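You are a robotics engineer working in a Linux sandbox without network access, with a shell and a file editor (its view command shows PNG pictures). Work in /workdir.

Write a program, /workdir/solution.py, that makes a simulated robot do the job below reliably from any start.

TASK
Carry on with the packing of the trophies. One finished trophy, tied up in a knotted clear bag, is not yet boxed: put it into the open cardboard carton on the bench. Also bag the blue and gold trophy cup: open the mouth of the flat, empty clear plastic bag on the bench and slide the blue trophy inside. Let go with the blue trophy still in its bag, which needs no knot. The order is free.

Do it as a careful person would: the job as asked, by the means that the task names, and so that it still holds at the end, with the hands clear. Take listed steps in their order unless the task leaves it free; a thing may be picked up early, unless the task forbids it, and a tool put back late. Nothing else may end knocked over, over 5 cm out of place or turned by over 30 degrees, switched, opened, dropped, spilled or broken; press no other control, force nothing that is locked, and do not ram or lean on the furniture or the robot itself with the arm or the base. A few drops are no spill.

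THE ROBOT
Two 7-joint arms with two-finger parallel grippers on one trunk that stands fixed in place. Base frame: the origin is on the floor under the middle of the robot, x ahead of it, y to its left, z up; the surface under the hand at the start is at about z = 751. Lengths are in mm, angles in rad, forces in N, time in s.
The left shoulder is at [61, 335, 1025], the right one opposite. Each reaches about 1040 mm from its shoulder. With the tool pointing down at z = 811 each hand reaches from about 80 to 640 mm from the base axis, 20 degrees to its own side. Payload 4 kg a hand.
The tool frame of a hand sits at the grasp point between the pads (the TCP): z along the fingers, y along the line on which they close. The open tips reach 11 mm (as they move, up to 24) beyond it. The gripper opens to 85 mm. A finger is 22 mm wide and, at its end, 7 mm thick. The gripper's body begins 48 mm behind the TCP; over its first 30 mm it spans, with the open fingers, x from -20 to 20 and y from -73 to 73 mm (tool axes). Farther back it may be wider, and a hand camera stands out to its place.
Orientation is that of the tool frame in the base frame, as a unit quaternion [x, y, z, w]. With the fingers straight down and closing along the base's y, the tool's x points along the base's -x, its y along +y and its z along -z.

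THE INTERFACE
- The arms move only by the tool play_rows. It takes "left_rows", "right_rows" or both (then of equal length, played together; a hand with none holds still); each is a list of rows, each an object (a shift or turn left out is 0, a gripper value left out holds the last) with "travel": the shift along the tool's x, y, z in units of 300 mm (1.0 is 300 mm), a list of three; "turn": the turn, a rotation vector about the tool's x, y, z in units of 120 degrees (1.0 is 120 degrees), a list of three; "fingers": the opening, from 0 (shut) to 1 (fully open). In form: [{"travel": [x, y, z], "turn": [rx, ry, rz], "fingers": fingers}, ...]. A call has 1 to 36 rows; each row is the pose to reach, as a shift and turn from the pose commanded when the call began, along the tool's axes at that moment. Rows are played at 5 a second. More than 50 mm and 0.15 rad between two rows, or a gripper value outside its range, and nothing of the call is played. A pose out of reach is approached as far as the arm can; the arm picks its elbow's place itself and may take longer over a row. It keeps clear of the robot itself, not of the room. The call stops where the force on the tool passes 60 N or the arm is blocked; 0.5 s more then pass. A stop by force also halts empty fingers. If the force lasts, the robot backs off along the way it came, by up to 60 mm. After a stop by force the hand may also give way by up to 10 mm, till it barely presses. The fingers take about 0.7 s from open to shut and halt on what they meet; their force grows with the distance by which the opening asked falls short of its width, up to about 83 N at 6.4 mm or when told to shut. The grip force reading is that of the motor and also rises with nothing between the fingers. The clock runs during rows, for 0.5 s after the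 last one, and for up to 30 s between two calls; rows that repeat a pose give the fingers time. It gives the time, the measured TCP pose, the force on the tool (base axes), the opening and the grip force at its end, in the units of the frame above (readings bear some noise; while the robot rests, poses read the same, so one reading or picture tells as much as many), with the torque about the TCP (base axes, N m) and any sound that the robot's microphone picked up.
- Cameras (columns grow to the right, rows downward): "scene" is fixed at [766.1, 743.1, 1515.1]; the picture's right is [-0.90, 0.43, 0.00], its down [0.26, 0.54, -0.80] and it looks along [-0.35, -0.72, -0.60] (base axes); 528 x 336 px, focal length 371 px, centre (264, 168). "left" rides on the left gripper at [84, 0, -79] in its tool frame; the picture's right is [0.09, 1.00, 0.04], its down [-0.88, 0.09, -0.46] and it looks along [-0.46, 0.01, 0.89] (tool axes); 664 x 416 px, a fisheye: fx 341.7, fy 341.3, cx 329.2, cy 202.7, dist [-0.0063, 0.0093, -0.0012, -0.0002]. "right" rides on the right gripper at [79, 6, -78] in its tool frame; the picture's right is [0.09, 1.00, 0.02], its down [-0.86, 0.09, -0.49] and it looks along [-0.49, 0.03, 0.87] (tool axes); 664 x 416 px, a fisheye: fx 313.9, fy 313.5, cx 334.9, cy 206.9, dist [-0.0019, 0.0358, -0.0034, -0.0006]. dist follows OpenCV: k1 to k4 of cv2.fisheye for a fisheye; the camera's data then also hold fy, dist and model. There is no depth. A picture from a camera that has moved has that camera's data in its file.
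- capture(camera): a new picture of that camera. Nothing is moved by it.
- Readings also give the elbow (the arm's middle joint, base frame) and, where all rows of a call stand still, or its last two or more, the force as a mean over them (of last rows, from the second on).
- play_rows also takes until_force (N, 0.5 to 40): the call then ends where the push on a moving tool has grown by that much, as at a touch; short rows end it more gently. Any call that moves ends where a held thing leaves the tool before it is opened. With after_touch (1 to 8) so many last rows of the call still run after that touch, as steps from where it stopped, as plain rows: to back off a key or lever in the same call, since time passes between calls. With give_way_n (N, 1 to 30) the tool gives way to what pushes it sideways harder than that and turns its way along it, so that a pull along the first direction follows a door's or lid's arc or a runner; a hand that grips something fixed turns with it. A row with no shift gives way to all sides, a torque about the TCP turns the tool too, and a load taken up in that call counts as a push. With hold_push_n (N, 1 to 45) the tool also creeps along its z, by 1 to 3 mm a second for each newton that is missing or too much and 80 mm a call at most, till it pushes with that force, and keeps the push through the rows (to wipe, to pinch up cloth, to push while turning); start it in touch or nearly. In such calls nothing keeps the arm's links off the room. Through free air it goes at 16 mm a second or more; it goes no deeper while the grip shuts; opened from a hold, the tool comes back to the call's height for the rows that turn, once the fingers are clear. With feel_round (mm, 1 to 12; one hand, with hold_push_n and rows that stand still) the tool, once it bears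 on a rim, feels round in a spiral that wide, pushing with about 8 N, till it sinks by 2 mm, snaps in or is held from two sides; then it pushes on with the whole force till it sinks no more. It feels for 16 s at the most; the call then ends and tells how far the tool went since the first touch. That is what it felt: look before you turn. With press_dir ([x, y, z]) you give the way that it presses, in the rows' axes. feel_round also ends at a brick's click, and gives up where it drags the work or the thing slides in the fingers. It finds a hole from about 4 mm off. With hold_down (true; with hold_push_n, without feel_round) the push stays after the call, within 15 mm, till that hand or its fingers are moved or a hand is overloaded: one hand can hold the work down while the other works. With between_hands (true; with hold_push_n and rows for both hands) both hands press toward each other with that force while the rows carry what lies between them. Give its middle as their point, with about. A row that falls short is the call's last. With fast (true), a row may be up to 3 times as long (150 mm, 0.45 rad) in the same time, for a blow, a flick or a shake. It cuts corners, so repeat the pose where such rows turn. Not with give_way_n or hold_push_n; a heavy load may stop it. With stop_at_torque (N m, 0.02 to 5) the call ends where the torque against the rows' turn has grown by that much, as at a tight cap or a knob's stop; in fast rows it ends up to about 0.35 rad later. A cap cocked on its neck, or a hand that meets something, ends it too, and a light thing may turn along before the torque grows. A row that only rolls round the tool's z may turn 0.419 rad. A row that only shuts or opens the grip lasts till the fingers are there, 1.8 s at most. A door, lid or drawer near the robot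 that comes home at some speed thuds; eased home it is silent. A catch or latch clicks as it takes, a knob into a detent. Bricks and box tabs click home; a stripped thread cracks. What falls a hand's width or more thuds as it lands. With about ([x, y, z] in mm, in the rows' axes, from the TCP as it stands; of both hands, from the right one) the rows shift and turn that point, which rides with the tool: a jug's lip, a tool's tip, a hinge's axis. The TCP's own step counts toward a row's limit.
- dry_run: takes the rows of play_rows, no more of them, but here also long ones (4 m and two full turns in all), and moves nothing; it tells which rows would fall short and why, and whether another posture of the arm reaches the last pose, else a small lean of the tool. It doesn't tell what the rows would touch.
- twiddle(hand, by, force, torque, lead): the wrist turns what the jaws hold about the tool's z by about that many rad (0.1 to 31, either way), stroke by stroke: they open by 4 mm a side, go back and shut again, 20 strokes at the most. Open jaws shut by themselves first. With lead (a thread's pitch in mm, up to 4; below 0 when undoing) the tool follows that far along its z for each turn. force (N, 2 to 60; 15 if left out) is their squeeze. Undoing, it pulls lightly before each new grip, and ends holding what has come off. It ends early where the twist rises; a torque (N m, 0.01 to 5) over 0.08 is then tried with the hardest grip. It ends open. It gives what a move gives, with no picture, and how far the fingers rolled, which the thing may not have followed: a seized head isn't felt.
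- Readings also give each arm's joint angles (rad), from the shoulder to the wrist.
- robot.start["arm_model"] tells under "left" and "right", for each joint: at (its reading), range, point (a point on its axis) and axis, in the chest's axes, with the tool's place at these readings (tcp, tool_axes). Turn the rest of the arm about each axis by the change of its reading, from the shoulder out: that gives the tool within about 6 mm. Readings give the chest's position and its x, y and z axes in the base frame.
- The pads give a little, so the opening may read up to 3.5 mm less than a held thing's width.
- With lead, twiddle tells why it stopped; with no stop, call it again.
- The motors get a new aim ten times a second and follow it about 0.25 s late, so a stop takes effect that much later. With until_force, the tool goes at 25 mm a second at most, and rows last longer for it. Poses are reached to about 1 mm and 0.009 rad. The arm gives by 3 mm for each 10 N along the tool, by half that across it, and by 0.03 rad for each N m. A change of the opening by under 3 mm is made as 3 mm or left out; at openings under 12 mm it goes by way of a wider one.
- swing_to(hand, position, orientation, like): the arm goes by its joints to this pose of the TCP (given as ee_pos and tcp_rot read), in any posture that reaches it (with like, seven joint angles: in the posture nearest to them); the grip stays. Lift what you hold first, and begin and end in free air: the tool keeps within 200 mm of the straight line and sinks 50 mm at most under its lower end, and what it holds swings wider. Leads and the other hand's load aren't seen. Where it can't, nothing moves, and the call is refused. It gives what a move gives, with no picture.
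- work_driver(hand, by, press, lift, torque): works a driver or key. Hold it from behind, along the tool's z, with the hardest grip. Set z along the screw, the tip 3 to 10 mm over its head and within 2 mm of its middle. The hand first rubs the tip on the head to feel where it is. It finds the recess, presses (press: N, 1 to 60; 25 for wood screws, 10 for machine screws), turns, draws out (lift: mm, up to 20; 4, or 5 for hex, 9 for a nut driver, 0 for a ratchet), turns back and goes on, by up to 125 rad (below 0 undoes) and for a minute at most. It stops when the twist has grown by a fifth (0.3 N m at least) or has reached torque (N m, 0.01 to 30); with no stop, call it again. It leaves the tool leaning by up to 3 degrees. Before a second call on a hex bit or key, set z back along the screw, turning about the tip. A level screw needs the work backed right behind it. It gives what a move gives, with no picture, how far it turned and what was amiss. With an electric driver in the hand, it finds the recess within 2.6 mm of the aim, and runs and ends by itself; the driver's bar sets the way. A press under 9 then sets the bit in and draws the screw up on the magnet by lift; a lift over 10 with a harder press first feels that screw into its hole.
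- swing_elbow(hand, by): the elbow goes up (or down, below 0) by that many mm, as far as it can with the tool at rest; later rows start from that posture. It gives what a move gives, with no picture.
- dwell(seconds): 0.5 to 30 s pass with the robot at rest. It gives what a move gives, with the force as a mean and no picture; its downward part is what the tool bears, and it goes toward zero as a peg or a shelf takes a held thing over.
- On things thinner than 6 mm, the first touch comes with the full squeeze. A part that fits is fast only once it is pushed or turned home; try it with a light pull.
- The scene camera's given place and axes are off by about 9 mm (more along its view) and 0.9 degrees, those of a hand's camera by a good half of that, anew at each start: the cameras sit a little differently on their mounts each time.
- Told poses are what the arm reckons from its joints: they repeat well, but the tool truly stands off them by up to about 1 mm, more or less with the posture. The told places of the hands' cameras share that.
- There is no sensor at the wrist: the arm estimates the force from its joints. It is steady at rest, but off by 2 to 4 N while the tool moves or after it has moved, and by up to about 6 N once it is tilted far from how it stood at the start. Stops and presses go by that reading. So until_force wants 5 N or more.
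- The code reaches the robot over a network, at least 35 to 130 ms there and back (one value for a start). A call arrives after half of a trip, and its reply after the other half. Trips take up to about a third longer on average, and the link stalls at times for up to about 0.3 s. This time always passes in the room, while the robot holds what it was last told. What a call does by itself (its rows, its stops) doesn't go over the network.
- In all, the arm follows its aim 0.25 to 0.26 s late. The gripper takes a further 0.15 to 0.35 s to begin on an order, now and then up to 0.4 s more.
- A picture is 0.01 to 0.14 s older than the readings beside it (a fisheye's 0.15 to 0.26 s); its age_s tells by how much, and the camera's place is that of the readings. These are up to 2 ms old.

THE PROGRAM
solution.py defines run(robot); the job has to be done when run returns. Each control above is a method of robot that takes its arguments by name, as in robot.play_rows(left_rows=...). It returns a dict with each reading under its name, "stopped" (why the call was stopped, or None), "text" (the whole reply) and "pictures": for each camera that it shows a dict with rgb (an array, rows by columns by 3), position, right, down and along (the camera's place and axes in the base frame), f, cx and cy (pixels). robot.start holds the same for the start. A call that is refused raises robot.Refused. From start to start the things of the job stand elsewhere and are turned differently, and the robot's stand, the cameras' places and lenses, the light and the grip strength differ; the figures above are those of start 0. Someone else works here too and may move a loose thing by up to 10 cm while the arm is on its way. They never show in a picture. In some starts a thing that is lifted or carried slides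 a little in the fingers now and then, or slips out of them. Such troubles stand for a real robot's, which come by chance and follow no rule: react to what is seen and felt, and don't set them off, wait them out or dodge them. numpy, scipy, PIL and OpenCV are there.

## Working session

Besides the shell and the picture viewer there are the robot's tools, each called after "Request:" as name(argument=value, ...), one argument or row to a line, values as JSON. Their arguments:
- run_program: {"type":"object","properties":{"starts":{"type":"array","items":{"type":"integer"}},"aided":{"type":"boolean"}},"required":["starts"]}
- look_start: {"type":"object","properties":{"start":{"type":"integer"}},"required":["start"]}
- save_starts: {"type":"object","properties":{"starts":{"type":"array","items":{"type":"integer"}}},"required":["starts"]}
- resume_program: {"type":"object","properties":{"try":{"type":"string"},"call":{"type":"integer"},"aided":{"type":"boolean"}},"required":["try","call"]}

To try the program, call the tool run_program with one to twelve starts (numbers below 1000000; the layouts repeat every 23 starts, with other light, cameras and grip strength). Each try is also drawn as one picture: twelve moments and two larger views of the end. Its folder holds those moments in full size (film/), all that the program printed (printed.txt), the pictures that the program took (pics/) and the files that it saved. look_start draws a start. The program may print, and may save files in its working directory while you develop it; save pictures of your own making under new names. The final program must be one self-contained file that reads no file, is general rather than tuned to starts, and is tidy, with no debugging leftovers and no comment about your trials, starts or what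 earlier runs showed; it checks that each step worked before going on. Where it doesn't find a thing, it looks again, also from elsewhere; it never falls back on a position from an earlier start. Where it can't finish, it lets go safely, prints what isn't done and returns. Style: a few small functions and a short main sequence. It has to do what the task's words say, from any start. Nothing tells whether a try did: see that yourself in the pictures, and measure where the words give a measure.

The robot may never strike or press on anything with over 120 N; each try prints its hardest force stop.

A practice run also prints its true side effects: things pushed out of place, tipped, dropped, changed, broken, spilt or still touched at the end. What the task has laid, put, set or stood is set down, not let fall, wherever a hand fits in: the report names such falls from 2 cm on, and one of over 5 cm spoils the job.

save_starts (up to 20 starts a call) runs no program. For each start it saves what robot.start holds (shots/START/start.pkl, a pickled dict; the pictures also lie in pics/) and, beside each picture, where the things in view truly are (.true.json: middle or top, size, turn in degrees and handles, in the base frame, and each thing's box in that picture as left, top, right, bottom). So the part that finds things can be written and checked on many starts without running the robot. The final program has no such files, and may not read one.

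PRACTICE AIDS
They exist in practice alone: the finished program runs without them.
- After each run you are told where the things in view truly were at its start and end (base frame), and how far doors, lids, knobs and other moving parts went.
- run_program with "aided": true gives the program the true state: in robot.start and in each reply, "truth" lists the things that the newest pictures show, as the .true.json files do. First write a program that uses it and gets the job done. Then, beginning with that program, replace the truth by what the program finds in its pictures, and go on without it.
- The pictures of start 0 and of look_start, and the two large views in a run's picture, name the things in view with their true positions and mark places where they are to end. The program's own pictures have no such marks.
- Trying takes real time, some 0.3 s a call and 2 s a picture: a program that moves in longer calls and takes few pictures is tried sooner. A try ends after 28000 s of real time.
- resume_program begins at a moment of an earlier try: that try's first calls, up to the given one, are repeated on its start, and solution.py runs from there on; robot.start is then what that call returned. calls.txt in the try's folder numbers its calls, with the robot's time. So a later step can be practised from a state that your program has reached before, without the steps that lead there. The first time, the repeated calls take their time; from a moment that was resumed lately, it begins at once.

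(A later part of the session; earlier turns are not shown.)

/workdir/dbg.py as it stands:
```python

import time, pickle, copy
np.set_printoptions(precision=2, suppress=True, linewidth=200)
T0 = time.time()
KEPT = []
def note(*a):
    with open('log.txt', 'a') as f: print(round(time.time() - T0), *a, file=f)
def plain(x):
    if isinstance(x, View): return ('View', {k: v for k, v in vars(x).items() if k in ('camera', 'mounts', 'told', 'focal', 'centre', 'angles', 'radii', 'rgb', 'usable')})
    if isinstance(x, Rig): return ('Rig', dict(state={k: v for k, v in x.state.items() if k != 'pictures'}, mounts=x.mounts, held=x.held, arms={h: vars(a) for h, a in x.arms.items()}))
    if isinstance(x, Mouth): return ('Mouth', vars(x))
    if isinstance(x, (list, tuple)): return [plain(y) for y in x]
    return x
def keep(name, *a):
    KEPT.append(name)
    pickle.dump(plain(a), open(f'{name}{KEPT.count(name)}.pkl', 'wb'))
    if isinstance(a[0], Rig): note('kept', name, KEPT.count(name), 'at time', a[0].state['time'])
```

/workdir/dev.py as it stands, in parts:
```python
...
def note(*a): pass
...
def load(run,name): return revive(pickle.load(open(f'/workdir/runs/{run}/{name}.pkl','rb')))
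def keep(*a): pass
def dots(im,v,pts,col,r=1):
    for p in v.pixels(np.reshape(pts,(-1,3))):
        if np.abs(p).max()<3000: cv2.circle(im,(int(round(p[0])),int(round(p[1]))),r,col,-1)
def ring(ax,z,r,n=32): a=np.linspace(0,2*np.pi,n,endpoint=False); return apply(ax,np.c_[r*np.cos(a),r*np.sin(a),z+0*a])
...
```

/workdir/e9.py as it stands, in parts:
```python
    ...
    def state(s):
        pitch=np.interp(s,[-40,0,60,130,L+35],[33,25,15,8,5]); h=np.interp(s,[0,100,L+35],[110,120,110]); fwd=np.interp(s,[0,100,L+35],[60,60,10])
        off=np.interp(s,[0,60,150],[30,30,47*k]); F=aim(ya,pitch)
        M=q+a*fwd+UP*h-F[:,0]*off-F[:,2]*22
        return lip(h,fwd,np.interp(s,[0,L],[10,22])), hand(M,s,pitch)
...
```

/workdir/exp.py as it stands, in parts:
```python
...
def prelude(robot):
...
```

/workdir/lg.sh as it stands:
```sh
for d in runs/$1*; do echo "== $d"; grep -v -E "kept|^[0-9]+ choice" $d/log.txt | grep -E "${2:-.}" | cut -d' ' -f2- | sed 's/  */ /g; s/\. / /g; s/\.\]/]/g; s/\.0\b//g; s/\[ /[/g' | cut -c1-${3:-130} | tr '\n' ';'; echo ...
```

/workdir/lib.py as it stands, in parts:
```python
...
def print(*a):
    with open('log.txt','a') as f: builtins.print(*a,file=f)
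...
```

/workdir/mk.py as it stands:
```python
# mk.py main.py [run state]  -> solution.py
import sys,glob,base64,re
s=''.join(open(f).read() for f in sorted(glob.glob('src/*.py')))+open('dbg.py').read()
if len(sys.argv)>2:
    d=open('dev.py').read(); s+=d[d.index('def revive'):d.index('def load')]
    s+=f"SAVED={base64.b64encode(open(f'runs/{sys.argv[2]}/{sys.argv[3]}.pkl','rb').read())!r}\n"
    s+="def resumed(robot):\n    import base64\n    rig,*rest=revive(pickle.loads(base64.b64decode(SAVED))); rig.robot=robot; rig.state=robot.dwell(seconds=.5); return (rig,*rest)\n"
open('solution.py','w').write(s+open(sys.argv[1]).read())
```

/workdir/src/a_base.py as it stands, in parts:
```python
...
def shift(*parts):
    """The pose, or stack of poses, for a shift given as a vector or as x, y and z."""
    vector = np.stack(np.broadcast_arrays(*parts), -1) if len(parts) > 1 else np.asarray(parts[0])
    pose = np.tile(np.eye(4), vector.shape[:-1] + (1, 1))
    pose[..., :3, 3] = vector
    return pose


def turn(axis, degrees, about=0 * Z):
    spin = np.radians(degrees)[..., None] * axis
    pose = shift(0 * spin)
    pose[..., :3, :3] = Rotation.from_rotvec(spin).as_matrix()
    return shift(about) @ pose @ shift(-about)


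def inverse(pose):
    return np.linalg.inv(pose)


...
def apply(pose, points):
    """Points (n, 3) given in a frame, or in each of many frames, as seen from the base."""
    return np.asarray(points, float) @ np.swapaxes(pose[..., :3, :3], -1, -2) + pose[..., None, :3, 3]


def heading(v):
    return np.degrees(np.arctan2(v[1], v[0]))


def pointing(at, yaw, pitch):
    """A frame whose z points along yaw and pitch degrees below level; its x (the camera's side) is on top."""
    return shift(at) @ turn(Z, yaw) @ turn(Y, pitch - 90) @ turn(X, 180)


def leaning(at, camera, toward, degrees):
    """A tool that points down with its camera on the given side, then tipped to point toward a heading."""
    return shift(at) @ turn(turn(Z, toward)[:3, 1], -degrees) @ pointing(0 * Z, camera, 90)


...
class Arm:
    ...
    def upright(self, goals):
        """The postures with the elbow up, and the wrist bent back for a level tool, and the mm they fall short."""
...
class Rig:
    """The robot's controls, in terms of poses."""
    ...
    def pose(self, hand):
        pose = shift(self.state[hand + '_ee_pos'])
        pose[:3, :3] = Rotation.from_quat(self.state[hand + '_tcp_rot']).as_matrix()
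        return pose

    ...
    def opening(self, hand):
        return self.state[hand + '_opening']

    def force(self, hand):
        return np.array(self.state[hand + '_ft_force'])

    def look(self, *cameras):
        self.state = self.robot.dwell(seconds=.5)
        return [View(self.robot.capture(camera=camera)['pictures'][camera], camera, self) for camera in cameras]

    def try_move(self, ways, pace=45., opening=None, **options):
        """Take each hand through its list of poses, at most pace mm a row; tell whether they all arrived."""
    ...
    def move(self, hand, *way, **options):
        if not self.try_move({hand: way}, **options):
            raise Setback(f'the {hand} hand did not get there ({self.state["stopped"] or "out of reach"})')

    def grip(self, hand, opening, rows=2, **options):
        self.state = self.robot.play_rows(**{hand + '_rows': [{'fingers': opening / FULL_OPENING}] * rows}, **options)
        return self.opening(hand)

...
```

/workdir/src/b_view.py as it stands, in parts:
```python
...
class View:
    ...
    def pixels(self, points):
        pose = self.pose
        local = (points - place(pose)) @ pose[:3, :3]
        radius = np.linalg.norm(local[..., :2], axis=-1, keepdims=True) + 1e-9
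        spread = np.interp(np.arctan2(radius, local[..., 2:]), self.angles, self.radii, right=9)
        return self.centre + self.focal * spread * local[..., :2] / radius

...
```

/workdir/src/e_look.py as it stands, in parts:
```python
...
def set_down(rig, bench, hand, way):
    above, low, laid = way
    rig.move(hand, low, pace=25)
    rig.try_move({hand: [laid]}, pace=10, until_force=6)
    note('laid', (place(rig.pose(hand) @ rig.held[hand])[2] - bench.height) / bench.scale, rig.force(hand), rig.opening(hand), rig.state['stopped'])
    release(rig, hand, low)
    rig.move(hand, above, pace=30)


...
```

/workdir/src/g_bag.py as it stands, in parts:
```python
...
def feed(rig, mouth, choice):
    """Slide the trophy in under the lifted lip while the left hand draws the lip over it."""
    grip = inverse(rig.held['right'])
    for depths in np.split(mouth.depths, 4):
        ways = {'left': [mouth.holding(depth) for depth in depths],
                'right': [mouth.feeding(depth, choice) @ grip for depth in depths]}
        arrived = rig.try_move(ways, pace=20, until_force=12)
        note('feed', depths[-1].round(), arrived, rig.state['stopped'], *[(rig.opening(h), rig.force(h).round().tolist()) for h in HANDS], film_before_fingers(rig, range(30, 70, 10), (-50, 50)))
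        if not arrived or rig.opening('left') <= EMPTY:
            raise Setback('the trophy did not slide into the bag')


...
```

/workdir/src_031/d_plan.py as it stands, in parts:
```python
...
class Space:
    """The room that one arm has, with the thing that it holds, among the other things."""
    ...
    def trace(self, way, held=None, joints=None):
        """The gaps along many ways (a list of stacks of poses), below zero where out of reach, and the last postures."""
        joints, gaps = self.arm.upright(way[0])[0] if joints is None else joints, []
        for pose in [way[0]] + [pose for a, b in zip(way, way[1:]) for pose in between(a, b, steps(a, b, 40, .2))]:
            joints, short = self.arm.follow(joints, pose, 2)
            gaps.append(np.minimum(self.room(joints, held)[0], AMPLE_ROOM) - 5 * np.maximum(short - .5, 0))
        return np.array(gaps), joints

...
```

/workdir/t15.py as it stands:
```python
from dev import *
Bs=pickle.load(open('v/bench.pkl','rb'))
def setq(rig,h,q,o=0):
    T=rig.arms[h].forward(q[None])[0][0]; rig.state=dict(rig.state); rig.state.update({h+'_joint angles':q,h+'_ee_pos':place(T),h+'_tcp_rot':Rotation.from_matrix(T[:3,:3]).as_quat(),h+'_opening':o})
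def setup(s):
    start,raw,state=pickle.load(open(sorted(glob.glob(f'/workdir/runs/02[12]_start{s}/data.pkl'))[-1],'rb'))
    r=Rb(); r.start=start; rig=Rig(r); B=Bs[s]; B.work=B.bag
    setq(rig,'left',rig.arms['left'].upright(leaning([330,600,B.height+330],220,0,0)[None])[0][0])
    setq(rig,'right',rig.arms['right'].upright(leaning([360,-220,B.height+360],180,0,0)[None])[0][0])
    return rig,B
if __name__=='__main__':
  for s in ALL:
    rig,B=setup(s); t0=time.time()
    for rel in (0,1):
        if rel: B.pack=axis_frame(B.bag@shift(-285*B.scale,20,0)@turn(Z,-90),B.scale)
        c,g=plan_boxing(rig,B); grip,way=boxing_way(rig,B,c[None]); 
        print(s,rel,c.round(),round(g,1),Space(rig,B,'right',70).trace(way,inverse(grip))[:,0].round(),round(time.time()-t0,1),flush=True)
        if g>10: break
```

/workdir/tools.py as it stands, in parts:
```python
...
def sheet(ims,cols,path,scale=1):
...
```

View /workdir/v/s.png

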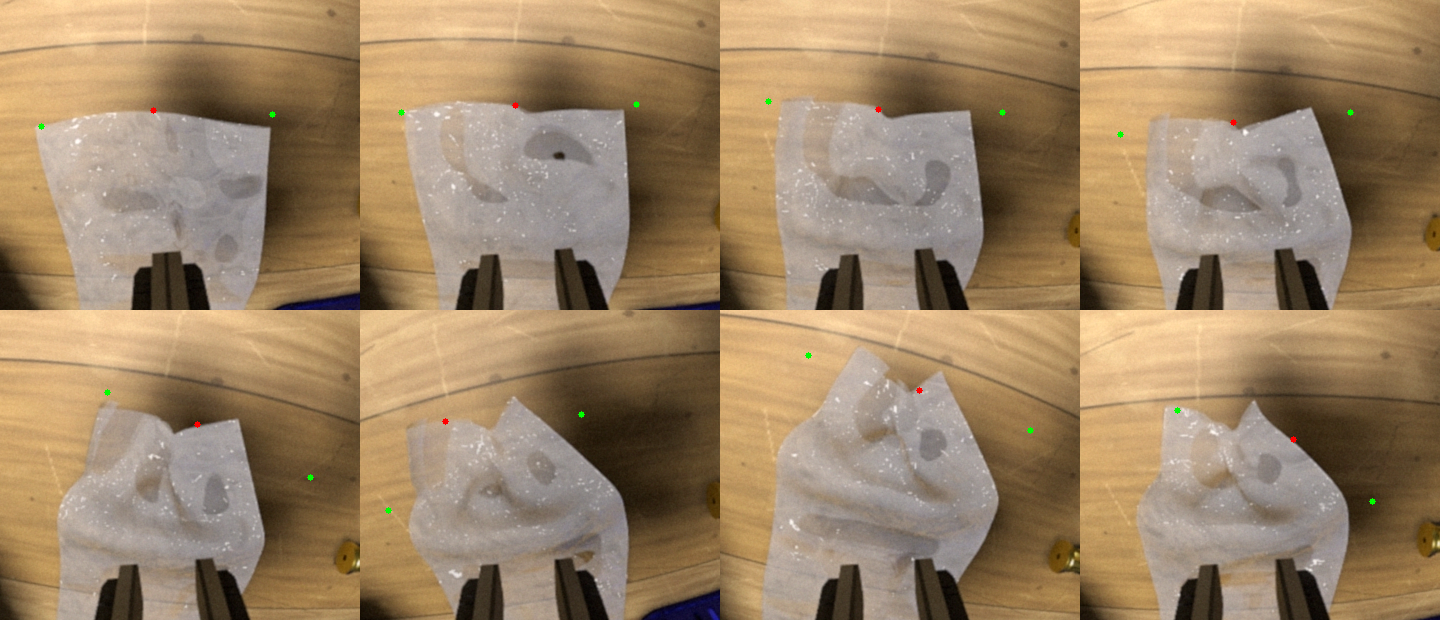

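```bash
cd /workdir && cat >> dbg.py <<'E'
class Spy:
    def __init__(s, robot): s.r, s.start, s.Refused, s.n = robot, robot.start, robot.Refused, 0
    def __getattr__(s, name):
        def call(**k):
            s.n += 1; out = getattr(s.r, name)(**k)
            if out.get('stopped'): note('STOP call', s.n, name, out['stopped'][11:75], out['left_ft_force'], out['right_ft_force'])
            return out
        return call
_init = Rig.__init__
Rig.__init__ = lambda self, robot: _init(self, Spy(robot))
E
sed -i 's/rig.robot=robot; rig.state/rig.robot=Spy(robot); rig.state/' mk.py
sed -i "s/mounts=x.mounts, held=x.held,/mounts=x.mounts, held=x.held, trails=x.trails,/; s/'at time', a\[0\].state\['time'\])/'at call', a[0].robot.n)/" dbg.py
sed -i "s/, rig.opening(hand), rig.state\['stopped'\])$/, rig.opening(hand))/; s/note('laid', (place(rig.pose(hand) @ rig.held\[hand\])\[2\] - bench.height) \/ bench.scale/note('laid', round((place(rig.pose(hand) @ rig.held[hand])[2] - bench.height) \/ bench.scale)/" src/e_look.py
sed -i "s/arrived, rig.state\['stopped'\], \*/arrived, */" src/g_bag.py
awk '{d=$2-p; p=$2; printf "%s:%s:%.1f ", $1, substr($4,1,2), d}' runs/035_start69/calls.txt; echo; grep kept runs/035_start69/log.txt; python - <<'E'
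from dev import *
for i in range(1,9):
    (v,),B,near,fr=load('035_start69',f'near_bag{i}'); print(round(heading(fr[:3,0])),end=' ')
sheet([np.array(Image.open(f).convert('RGB')) for f in sorted(glob.glob('runs/035_start69/film/*'))[3:]],3,'v/s.png',.9)
E
```

```text
1:pl:1.8 2:sw:1.9 3:sw:2.1 4:sw:2.0 5:pl:0.8 6:dw:1.1 7:ca:0.1 8:ca:0.1 9:pl:3.1 10:dw:1.1 11:ca:0.1 12:ca:0.1 13:pl:3.0 14:dw:1.2 15:ca:0.1 16:ca:0.1 17:pl:3.6 18:dw:1.0 19:ca:0.1 20:ca:0.2 21:dw:1.1 22:ca:0.1 23:sw:19.2 24:sw:2.7 25:sw:2.7 26:sw:2.6 27:pl:7.4 28:sw:3.7 29:sw:2.9 30:sw:2.2 31:dw:1.1 32:ca:0.1 33:pl:2.1 34:dw:1.1 35:ca:0.1 36:pl:1.9 37:pl:3.4 38:pl:2.8 39:pl:2.2 40:sw:3.7 41:sw:1.9 42:sw:2.9 43:sw:2.1 44:sw:1.9 45:sw:1.9 46:dw:1.1 47:ca:0.1 48:ca:0.1 49:pl:4.0 50:pl:3.6 51:pl:1.4 52:pl:1.6 53:pl:2.4 54:dw:1.1 55:ca:0.1 56:sw:0.8 57:sw:2.8 58:sw:2.7 59:sw:2.8 60:sw:2.7 61:sw:2.8 62:sw:2.7 63:sw:10.6 64:sw:2.4 65:dw:1.1 66:ca:0.1 67:pl:1.3 68:pl:1.5 69:pl:1.5 70:pl:1.6 71:pl:2.0 72:pl:1.2 73:pl:1.4 74:pl:1.2 75:sw:1.7 76:dw:1.1 77:ca:0.1 78:pl:2.0 79:pl:1.0 80:pl:1.4 81:pl:5.8 82:pl:1.8 83:pl:1.2 84:pl:1.4 85:pl:1.0 86:sw:1.7 87:dw:1.1 88:ca:0.1 89:pl:1.3 90:pl:0.8 91:pl:1.4 92:pl:5.8 93:pl:2.0 94:pl:1.5 95:pl:1.4 96:pl:1.2 97:sw:1.0 98:dw:1.1 99:ca:0.1 100:pl:2.1 101:pl:0.8 102:pl:1.4 103:pl:5.8 104:pl:1.7 105:pl:1.3 106:pl:1.4 107:pl:1.7 108:sw:1.0 109:dw:1.1 110:ca:0.1 111:pl:1.6 112:pl:0.8 113:pl:1.3 114:pl:5.8 115:pl:1.8 116:pl:1.4 117:pl:1.4 118:pl:1.0 119:sw:1.1 120:dw:1.1 121:ca:0.1 122:pl:1.7 123:pl:1.6 124:pl:1.4 125:pl:5.8 126:pl:2.2 127:pl:1.1 128:pl:1.5 129:pl:1.0 130:sw:1.9 131:dw:1.1 132:ca:0.0 133:pl:2.3 134:pl:0.9 135:pl:1.5 136:pl:5.7 137:pl:2.3 138:pl:1.2 139:pl:2.4 140:dw:1.1 141:ca:0.0 142:pl:2.3 143:pl:1.4 144:pl:1.0 145:sw:1.8 146:dw:1.1 147:ca:0.1 148:pl:1.9 149:pl:0.8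 150:pl:1.4 151:pl:1.6 152:pl:1.9 153:pl:1.4 154:pl:1.4 155:pl:1.2 156:pl:2.4 157:pl:1.0 158:sw:2.7 159:sw:1.8 160:sw:1.0 161:sw:1.6 162:sw:0.7 163:pl:10.7 164:pl:0.8 165:sw:0.8 166:sw:0.8 167:sw:0.8 168:sw:0.9 169:pl:10.6 170:pl:0.8 171:sw:0.8 172:sw:0.8 
178 kept above 1 at time 98.5
265 kept boxed 1 at time 112.8
288 kept state 1 at time 130.2
861 kept state 2 at time 298.1
882 kept state 3 at time 312.9
-1 1 -1 5 -17 10 -6 -31 
```

View /workdir/v/s.png

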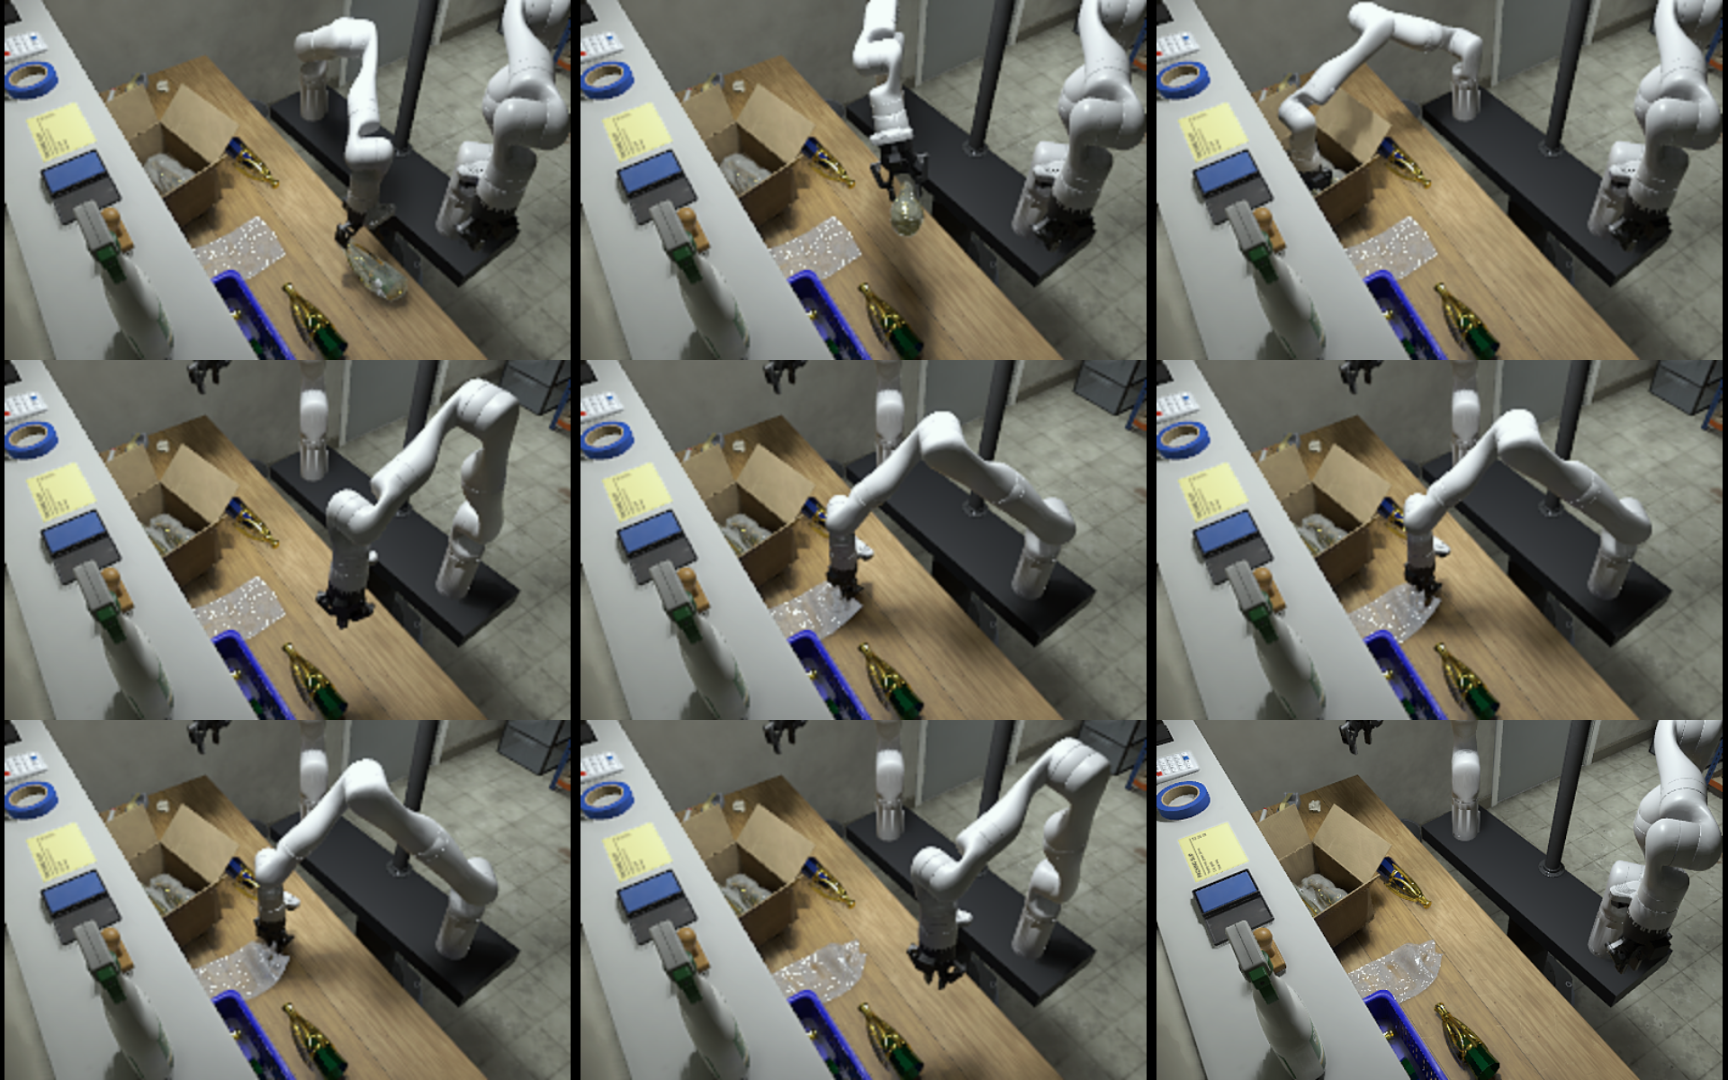

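```bash
cd /workdir && cat > solution.py <<'E'
def run(robot):
    def show(r): print(r['time'], r['stopped'], r['left_ee_pos'], r['left_ft_force'], r['left_opening'], r['left_joint angles'])
    show(robot.start)
    for o in (14, 0):
        show(robot.play_rows(left_rows=[{'fingers': o / 85}] * 2, hold_push_n=8))
E
```

```text
(no output)
```

Request:
resume_program(
  try="035_start69",
  call=150,
)

```text
start 69: the program ran to its end; ended at 283 s after 2 calls; force stops 1, the hardest at 109 N; side effects: bag was pushed out of place; bag is still touched; stock cup lies mostly off the cloth; picture: runs/036_start69/film.png
truly, at the start (base frame, mm): knotted trophy pack middle [365.0, 289.0, 775.0], turned 3.0 degrees; packing carton middle [704.0, -302.0, 822.0], turned -83.0 degrees; trophy cup middle [398.0, -217.0, 783.0], turned 86.0 degrees; clear plastic bag middle [660.0, 24.0, 753.0]; packing carton near flap middle [512.0, -327.0, 944.0], turned to 140.1 degrees (shut 0.0, open 140.0); packing carton left flap middle [680.0, -119.0, 953.0], turned to 125.0 degrees (shut 0.0, open 125.0); trophy cup middle [585.0, 314.0, 783.0], turned -104.0 degrees; trophy lid middle [626.0, -193.0, 794.0], turned -67.0 degrees; bagged trophy middle [640.0, -308.0, 788.0]; trophy cup middle [641.0, -311.0, 790.0], turned -67.0 degrees; packing carton right flap middle [724.0, -462.0, 963.0], turned to 104.0 degrees (shut 0.0, open 110.0)
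truly, at the end (base frame, mm): knotted trophy pack middle [701.0, -311.0, 781.0], turned -167.0 degrees; packing carton middle [704.0, -302.0, 822.0], turned -83.0 degrees; trophy cup middle [398.0, -217.0, 783.0], turned 86.0 degrees; clear plastic bag middle [592.0, 46.0, 758.0]; trophy cup middle [585.0, 314.0, 783.0], turned -104.0 degrees; packing carton near flap middle [512.0, -327.0, 944.0], turned to 140.2 degrees (shut 0.0, open 140.0); packing carton left flap middle [680.0, -119.0, 953.0], turned to 125.1 degrees (shut 0.0, open 125.0); trophy cup middle [833.0, 188.0, 792.0], turned 157.0 degrees; trophy lid middle [761.0, -173.0, 794.0], turned -99.0 degrees; bagged trophy middle [629.0, -310.0, 781.0]; shallow crate middle [845.0, 305.0, 803.0], turned -4.0 degrees; trophy cup middle [847.0, 304.0, 791.0], turned -14.0 degrees; trophy cup middle [621.0, -313.0, 790.0], turned -63.0 degrees; packing carton right flap middle [724.0, -462.0, 963.0], turned to 104.0 degrees (shut 0.0, open 110.0); weighing tray middle [922.0, -42.0, 771.0], turned -4.0 degrees
truly, parts that move: packing carton near flap turns from 0 (shut) to 140 (open) degrees: 140.1 at the start, 140.1 to 140.2 on the way, 140.2 at the end; packing carton left flap turns from 0 (shut) to 125 (open) degrees: 125 at the start, 125 to 125.1 on the way, 125.1 at the end; packing carton right flap turns from 0 (shut) to 110 (open) degrees: 104 at the start, 104 to 104 on the way, 104 at the end; packing carton rear flap turns from 0 (shut) to 110 (open) degrees: 96 at the start, 96 to 96 on the way, 96 at the end
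279.4 None [503.1, 86.7, 776.0] [-0.9, -2.0, 8.5] 30.4 [0.3, 0.819, -0.326, 1.63, 0.353, 0.747, 2.81]
281.0 None [503.2, 86.1, 776.8] [-1.6, -4.0, 7.2] 11.9 [0.298, 0.82, -0.328, 1.625, 0.349, 0.752, 2.81]
282.9 stopped in row 2 (left hand): the force on the tool passed its limit at 109 N (the readings are from after the stop); the commanded pose is now the measured one [502.5, 86.8, 778.7] [1.0, -1.8, -1.2] 0.0 [0.302, 0.812, -0.326, 1.634, 0.356, 0.749, 2.803]
```

```bash
cd /workdir && python - <<'E'
from t15 import *
for s in (35,37,43,29):
    rig,B=setup(s); B.lying={}; M=B.bag@shift(-155*B.scale,0,0); sp=Space(rig,B,'right',85)
    for roll,yaw,y in ((-105,-20,-5),(105,20,5),(-105,0,-60),(105,35,-20)):
        T=M@pointing([-85,y,70],yaw,8)@turn(Z,roll); q0=rig.arms['right'].upright((M@pointing([-125,-45,80],14,8))[None])[0]
        g,q=sp.trace([(M@pointing([-125,-45,80],14,8))[None],T[None]],None,q0); print(s,roll,g.min().round(),q[0].round(1),apply(inverse(M)@T,[(79,6,-78)])[0].round())
E
```

```text
35 -105 20.0 [ 1.5  1.3  0.   1.5 -1.8 -1.5  2.2] [-133.   95.   66.]
35 105 30.0 [ 1.2  1.3 -0.2  2.2 -0.8 -1.8 -1.9] [-135.  -93.   55.]
35 -105 -3.0 [ 1.6  1.2  0.2  2.1 -1.4 -1.2  1.6] [-164.   18.   66.]
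35 105 -160.0 [ 1.   1.4 -0.1  2.4 -0.4 -2.  -1.9] [-108. -128.   55.]
37 -105 14.0 [ 1.5  1.   0.   1.6 -1.8 -1.5  2.3] [-133.   95.   66.]
37 105 14.0 [ 1.2  0.9 -0.2  2.3 -1.  -1.6 -1.8] [-135.  -93.   55.]
37 -105 -4.0 [ 1.6  0.9  0.2  2.2 -1.5 -1.3  1.9] [-164.   18.   66.]
37 105 -169.0 [ 1.   1.  -0.2  2.5 -0.5 -1.8 -1.9] [-108. -128.   55.]
43 -105 12.0 [ 1.5  1.2  0.   1.6 -1.8 -1.5  2.2] [-133.   95.   66.]
43 105 23.0 [ 1.2  1.2 -0.2  2.2 -0.9 -1.8 -1.9] [-135.  -93.   55.]
43 -105 -10.0 [ 1.6  1.2  0.2  2.1 -1.4 -1.3  1.6] [-164.   18.   66.]
43 105 -256.0 [ 1.   1.3 -0.1  2.4 -0.4 -2.  -2. ] [-108. -128.   55.]
29 -105 30.0 [ 1.4  1.1  0.   1.4 -1.8 -1.5  2.4] [-133.   95.   66.]
29 105 30.0 [ 1.1  1.  -0.3  2.1 -0.9 -1.6 -1.7] [-135.  -93.   55.]
29 -105 29.0 [ 1.5  1.   0.2  2.  -1.4 -1.2  1.9] [-164.   18.   66.]
29 105 30.0 [ 0.9  1.  -0.3  2.4 -0.4 -1.7 -1.7] [-108. -128.   55.]
```

```bash
cd /workdir && cat > e24m.py <<'E'

def run(robot):
    rig,B,k,M=prelude(robot)
    rig.try_move({'right':[M@pointing([-90,-55,90],6,8),M@pointing([-70,-65,90],0,8)@turn(Z,-105),M@pointing([-66,-65,62],0,8)@turn(Z,-105)]},opening=0.)
    shots=[]
    def rec(t):
        note(t,rig.opening('left'),round(rig.pose('left')[2,3]-B.height,1),rig.force('left')[2],rig.state['time']); shots.append([t,rig.look('right')[0]])
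    P=lambda h: M@leaning([4,0,h],182,0,0)
    for i in range(3):
        rig.move('left',P(50),pace=30,opening=28); rig.move('left',P(27))
        rig.grip('left',28,4,hold_push_n=8); rec('press')
        rig.grip('left',16,2,hold_push_n=8); rec('gather')
        z=rig.pose('left')[2,3]-B.height
        rig.move('left',P(z+3)); rec('up')
        rig.grip('left',0); rec('shut')
        rig.try_move({'left':[P(55)]},pace=12); rec('lift')
        if rig.opening('left')>.5: break
    rig.try_move({'left':[P(95)]},pace=12); rec('high')
    keep('shots',shots,M)
E
cat exp.py e24m.py > e24.py; python mk.py e24.py
cat > pw.py <<'E'
from dev import *
ims=[];W,H=int(sys.argv[2]),int(sys.argv[3]); span=float(sys.argv[4]); cols=1440//W
for d in sorted(glob.glob('runs/'+sys.argv[1]+'*')):
    shots,M=load(d[5:],'shots1')
    for t,v in shots:
        y,z=np.meshgrid(np.linspace(span,-span,W),np.linspace(2*span*H/W-20,-20,H)); g=apply(M,np.c_[0*y.ravel(),y.ravel(),z.ravel()]).reshape(H,W,3)
        im=cv2.remap(v.rgb,np.float32(v.pixels(g)),None,cv2.INTER_CUBIC); im=np.clip(im*(235/np.percentile(im,99)),0,255).astype(np.uint8); cv2.putText(im,f'{d[-2:]} {t}',(5,18),0,.55,(255,0,0),2); ims.append(im)
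    while len(ims)%cols: ims.append(0*im)
sheet(ims,cols,'v/s.png',1)
E
```

```text
(no output)
```

Request:
run_program(
  starts=[29,35],
  aided=true,
)

```text
start 29: the program ran to its end; ended at 76 s after 54 calls; force stops 0; side effects: bag is still touched; stock cup lies mostly off the cloth; picture: runs/037_start29/film.png
truly, at the start (base frame, mm): knotted trophy pack middle [393.0, 397.0, 855.0], turned 5.0 degrees; packing carton middle [859.0, -574.0, 907.0], turned -41.0 degrees; trophy cup middle [400.0, -184.0, 864.0], turned 89.0 degrees; clear plastic bag middle [714.0, 103.0, 831.0]
truly, at the end (base frame, mm): knotted trophy pack middle [393.0, 397.0, 855.0], turned 5.0 degrees; packing carton middle [859.0, -574.0, 907.0], turned -41.0 degrees; trophy cup middle [400.0, -184.0, 864.0], turned 89.0 degrees; clear plastic bag middle [688.0, 85.0, 844.0]; trophy cup middle [610.0, 418.0, 864.0], turned -81.0 degrees; trophy cup middle [893.0, 294.0, 873.0], turned -162.0 degrees

start 35: the program ran to its end; ended at 76 s after 50 calls; force stops 0; side effects: bag is still touched; stock cup lies mostly off the cloth; picture: runs/037_start35/film.png
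truly, at the start (base frame, mm): knotted trophy pack middle [312.0, 338.0, 764.0], turned 32.0 degrees; packing carton middle [789.0, -457.0, 810.0], turned 5.0 degrees; trophy cup middle [395.0, -156.0, 772.0], turned 97.0 degrees; clear plastic bag middle [638.0, 126.0, 743.0]
truly, at the end (base frame, mm): knotted trophy pack middle [312.0, 338.0, 764.0], turned 32.0 degrees; packing carton middle [789.0, -457.0, 810.0], turned 5.0 degrees; trophy cup middle [395.0, -156.0, 772.0], turned 97.0 degrees; clear plastic bag middle [600.0, 132.0, 757.0]; trophy cup middle [515.0, 390.0, 772.0], turned -74.0 degrees; trophy cup middle [774.0, 312.0, 780.0], turned -155.0 degrees; weighing tray middle [901.0, 109.0, 760.0], turned 6.0 degrees; shallow crate middle [765.0, 427.0, 791.0], turned 6.0 degrees; trophy cup middle [768.0, 427.0, 779.0], turned -3.0 degrees
truly, parts that move: packing carton left flap turns from 0 (shut) to 125 (open) degrees: 125 at the start, 125 to 125 on the way, 125 at the end
```

```bash
cd /workdir && bash lg.sh 037; python pw.py 037 288 170 60
```

```text
== runs/037_start29
press 27.6 24.9 8.4 43.6;gather 14.4 25.2 7.7 46.7;up 14.4 25.2 3.5 48.7;shut 0 24.9 2.9 51.7;lift 0 54.6 1.1 54;press 27.9 24.5 8.5 58.6;gather 16 25.3 8.3 65.6;up 16 25.3 4.1 67.5;shut 0.8 25.2 2.4 70.3;lift 0.8 54.8 0.7 72.7;high 0.8 95.9 0.1 75.2;
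== runs/037_start35
press 28.3 24.5 8.5 34.7;gather 14 25.2 8.6 41.6;up 14 25.2 3.6 43.4;shut 1.6 25 3.7 50.3;lift 0 54 1.4 53.9;press 27.9 24.5 8.1 58.3;gather 16 25.4 7.9 65.2;up 16 25.1 3.4 67.1;shut 1.2 25.4 3.1 70;lift 1.2 55.6 1.1 72.2;high 1.2 95.2 -0.8 74.9;
```

View /workdir/v/s.png

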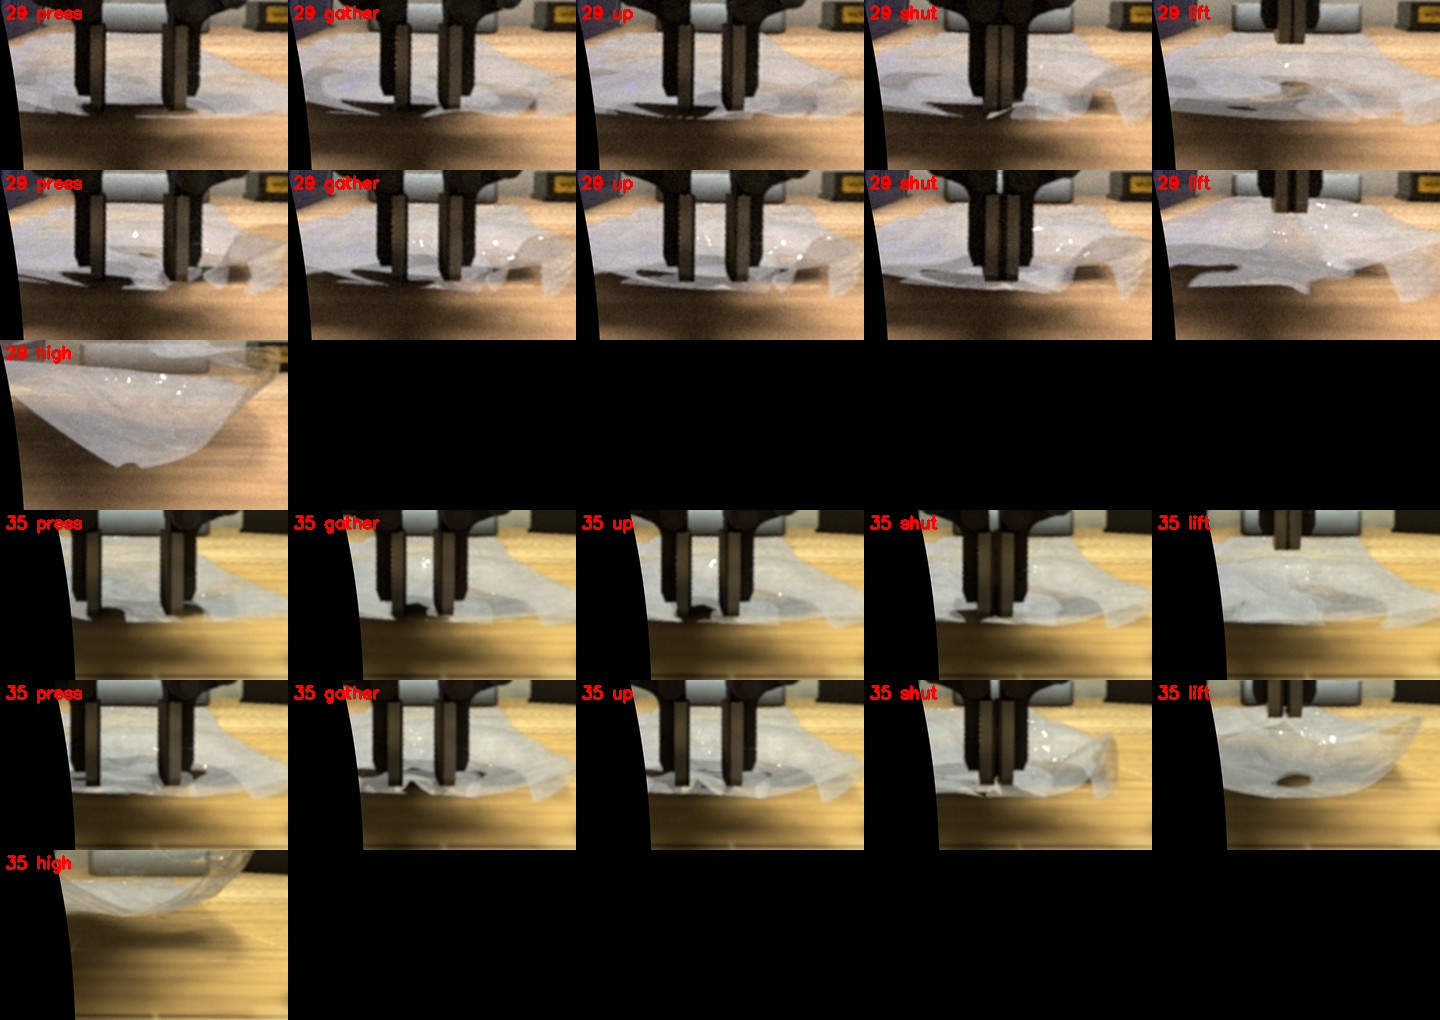

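```bash
cd /workdir && python - <<'E'
from dev import *
ims=[]
for r in ('035_start73','035_start81'):
    views,tool,held,new=load(r,'held1'); k=load(r,'ready1')[1].scale
    (v,),*_=load(r,'mouth1'); ims.append(v.rgb[0:330,170:530])
    for v in views:
        im=v.rgb.copy(); 
        for z,rad in ((-113,28),(113,13.5)): dots(im,v,ring(tool@new,z*k,rad*k),(255,0,0))
        ims.append(im[0:330,170:530] if v.camera=='left' else im[40:370,150:510])
    (v,),*_=load(r,'mouth2'); ims.append(v.rgb[0:330,170:530])
for i in (1,3): (v,),*_=load('035_start76',f'mouth{i}'); ims.append(v.rgb[0:330,170:530])
for r,i in (('73',3),('81',5)): (v,),*_=load('035_start'+r,f'mouth{i}'); ims.append(v.rgb[0:330,170:530])
sheet(ims,4,'v/s.png',1)
E
```

```text
(no output)
```

View /workdir/v/s.png

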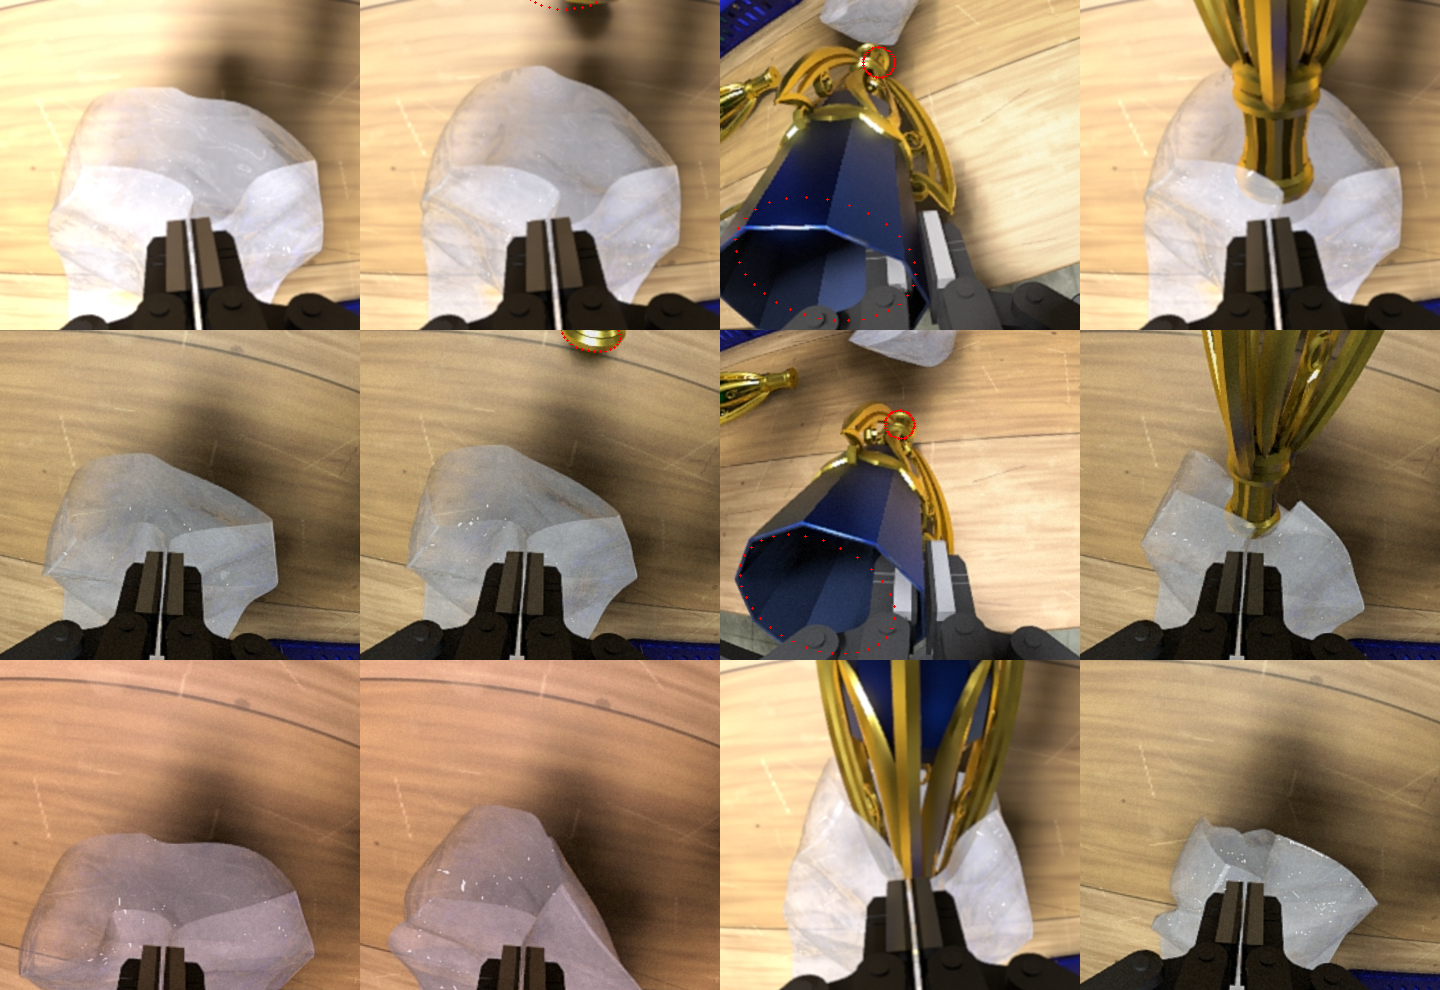

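```bash
cd /workdir && grep "feed 241" runs/035_start73/log.txt | cut -c150-; python - <<'E'
from dev import *
ims=[]
for i in (4,5): (v,),*_=load('035_start73',f'mouth{i}'); ims.append(v.rgb[0:400,170:530])
for p in (129,138): ims.append(np.array(Image.open(f'runs/025_start24/pics/{p}_left.png').convert('RGB'))[0:400,170:530])
sheet(ims,4,'v/s.png',1)
E
```

```text
ine, as far along as the tool got (1.7, [2.0, -1.0, -3.0]) (6.9, [-4.0, 2.0, -2.0]) 0.0
```

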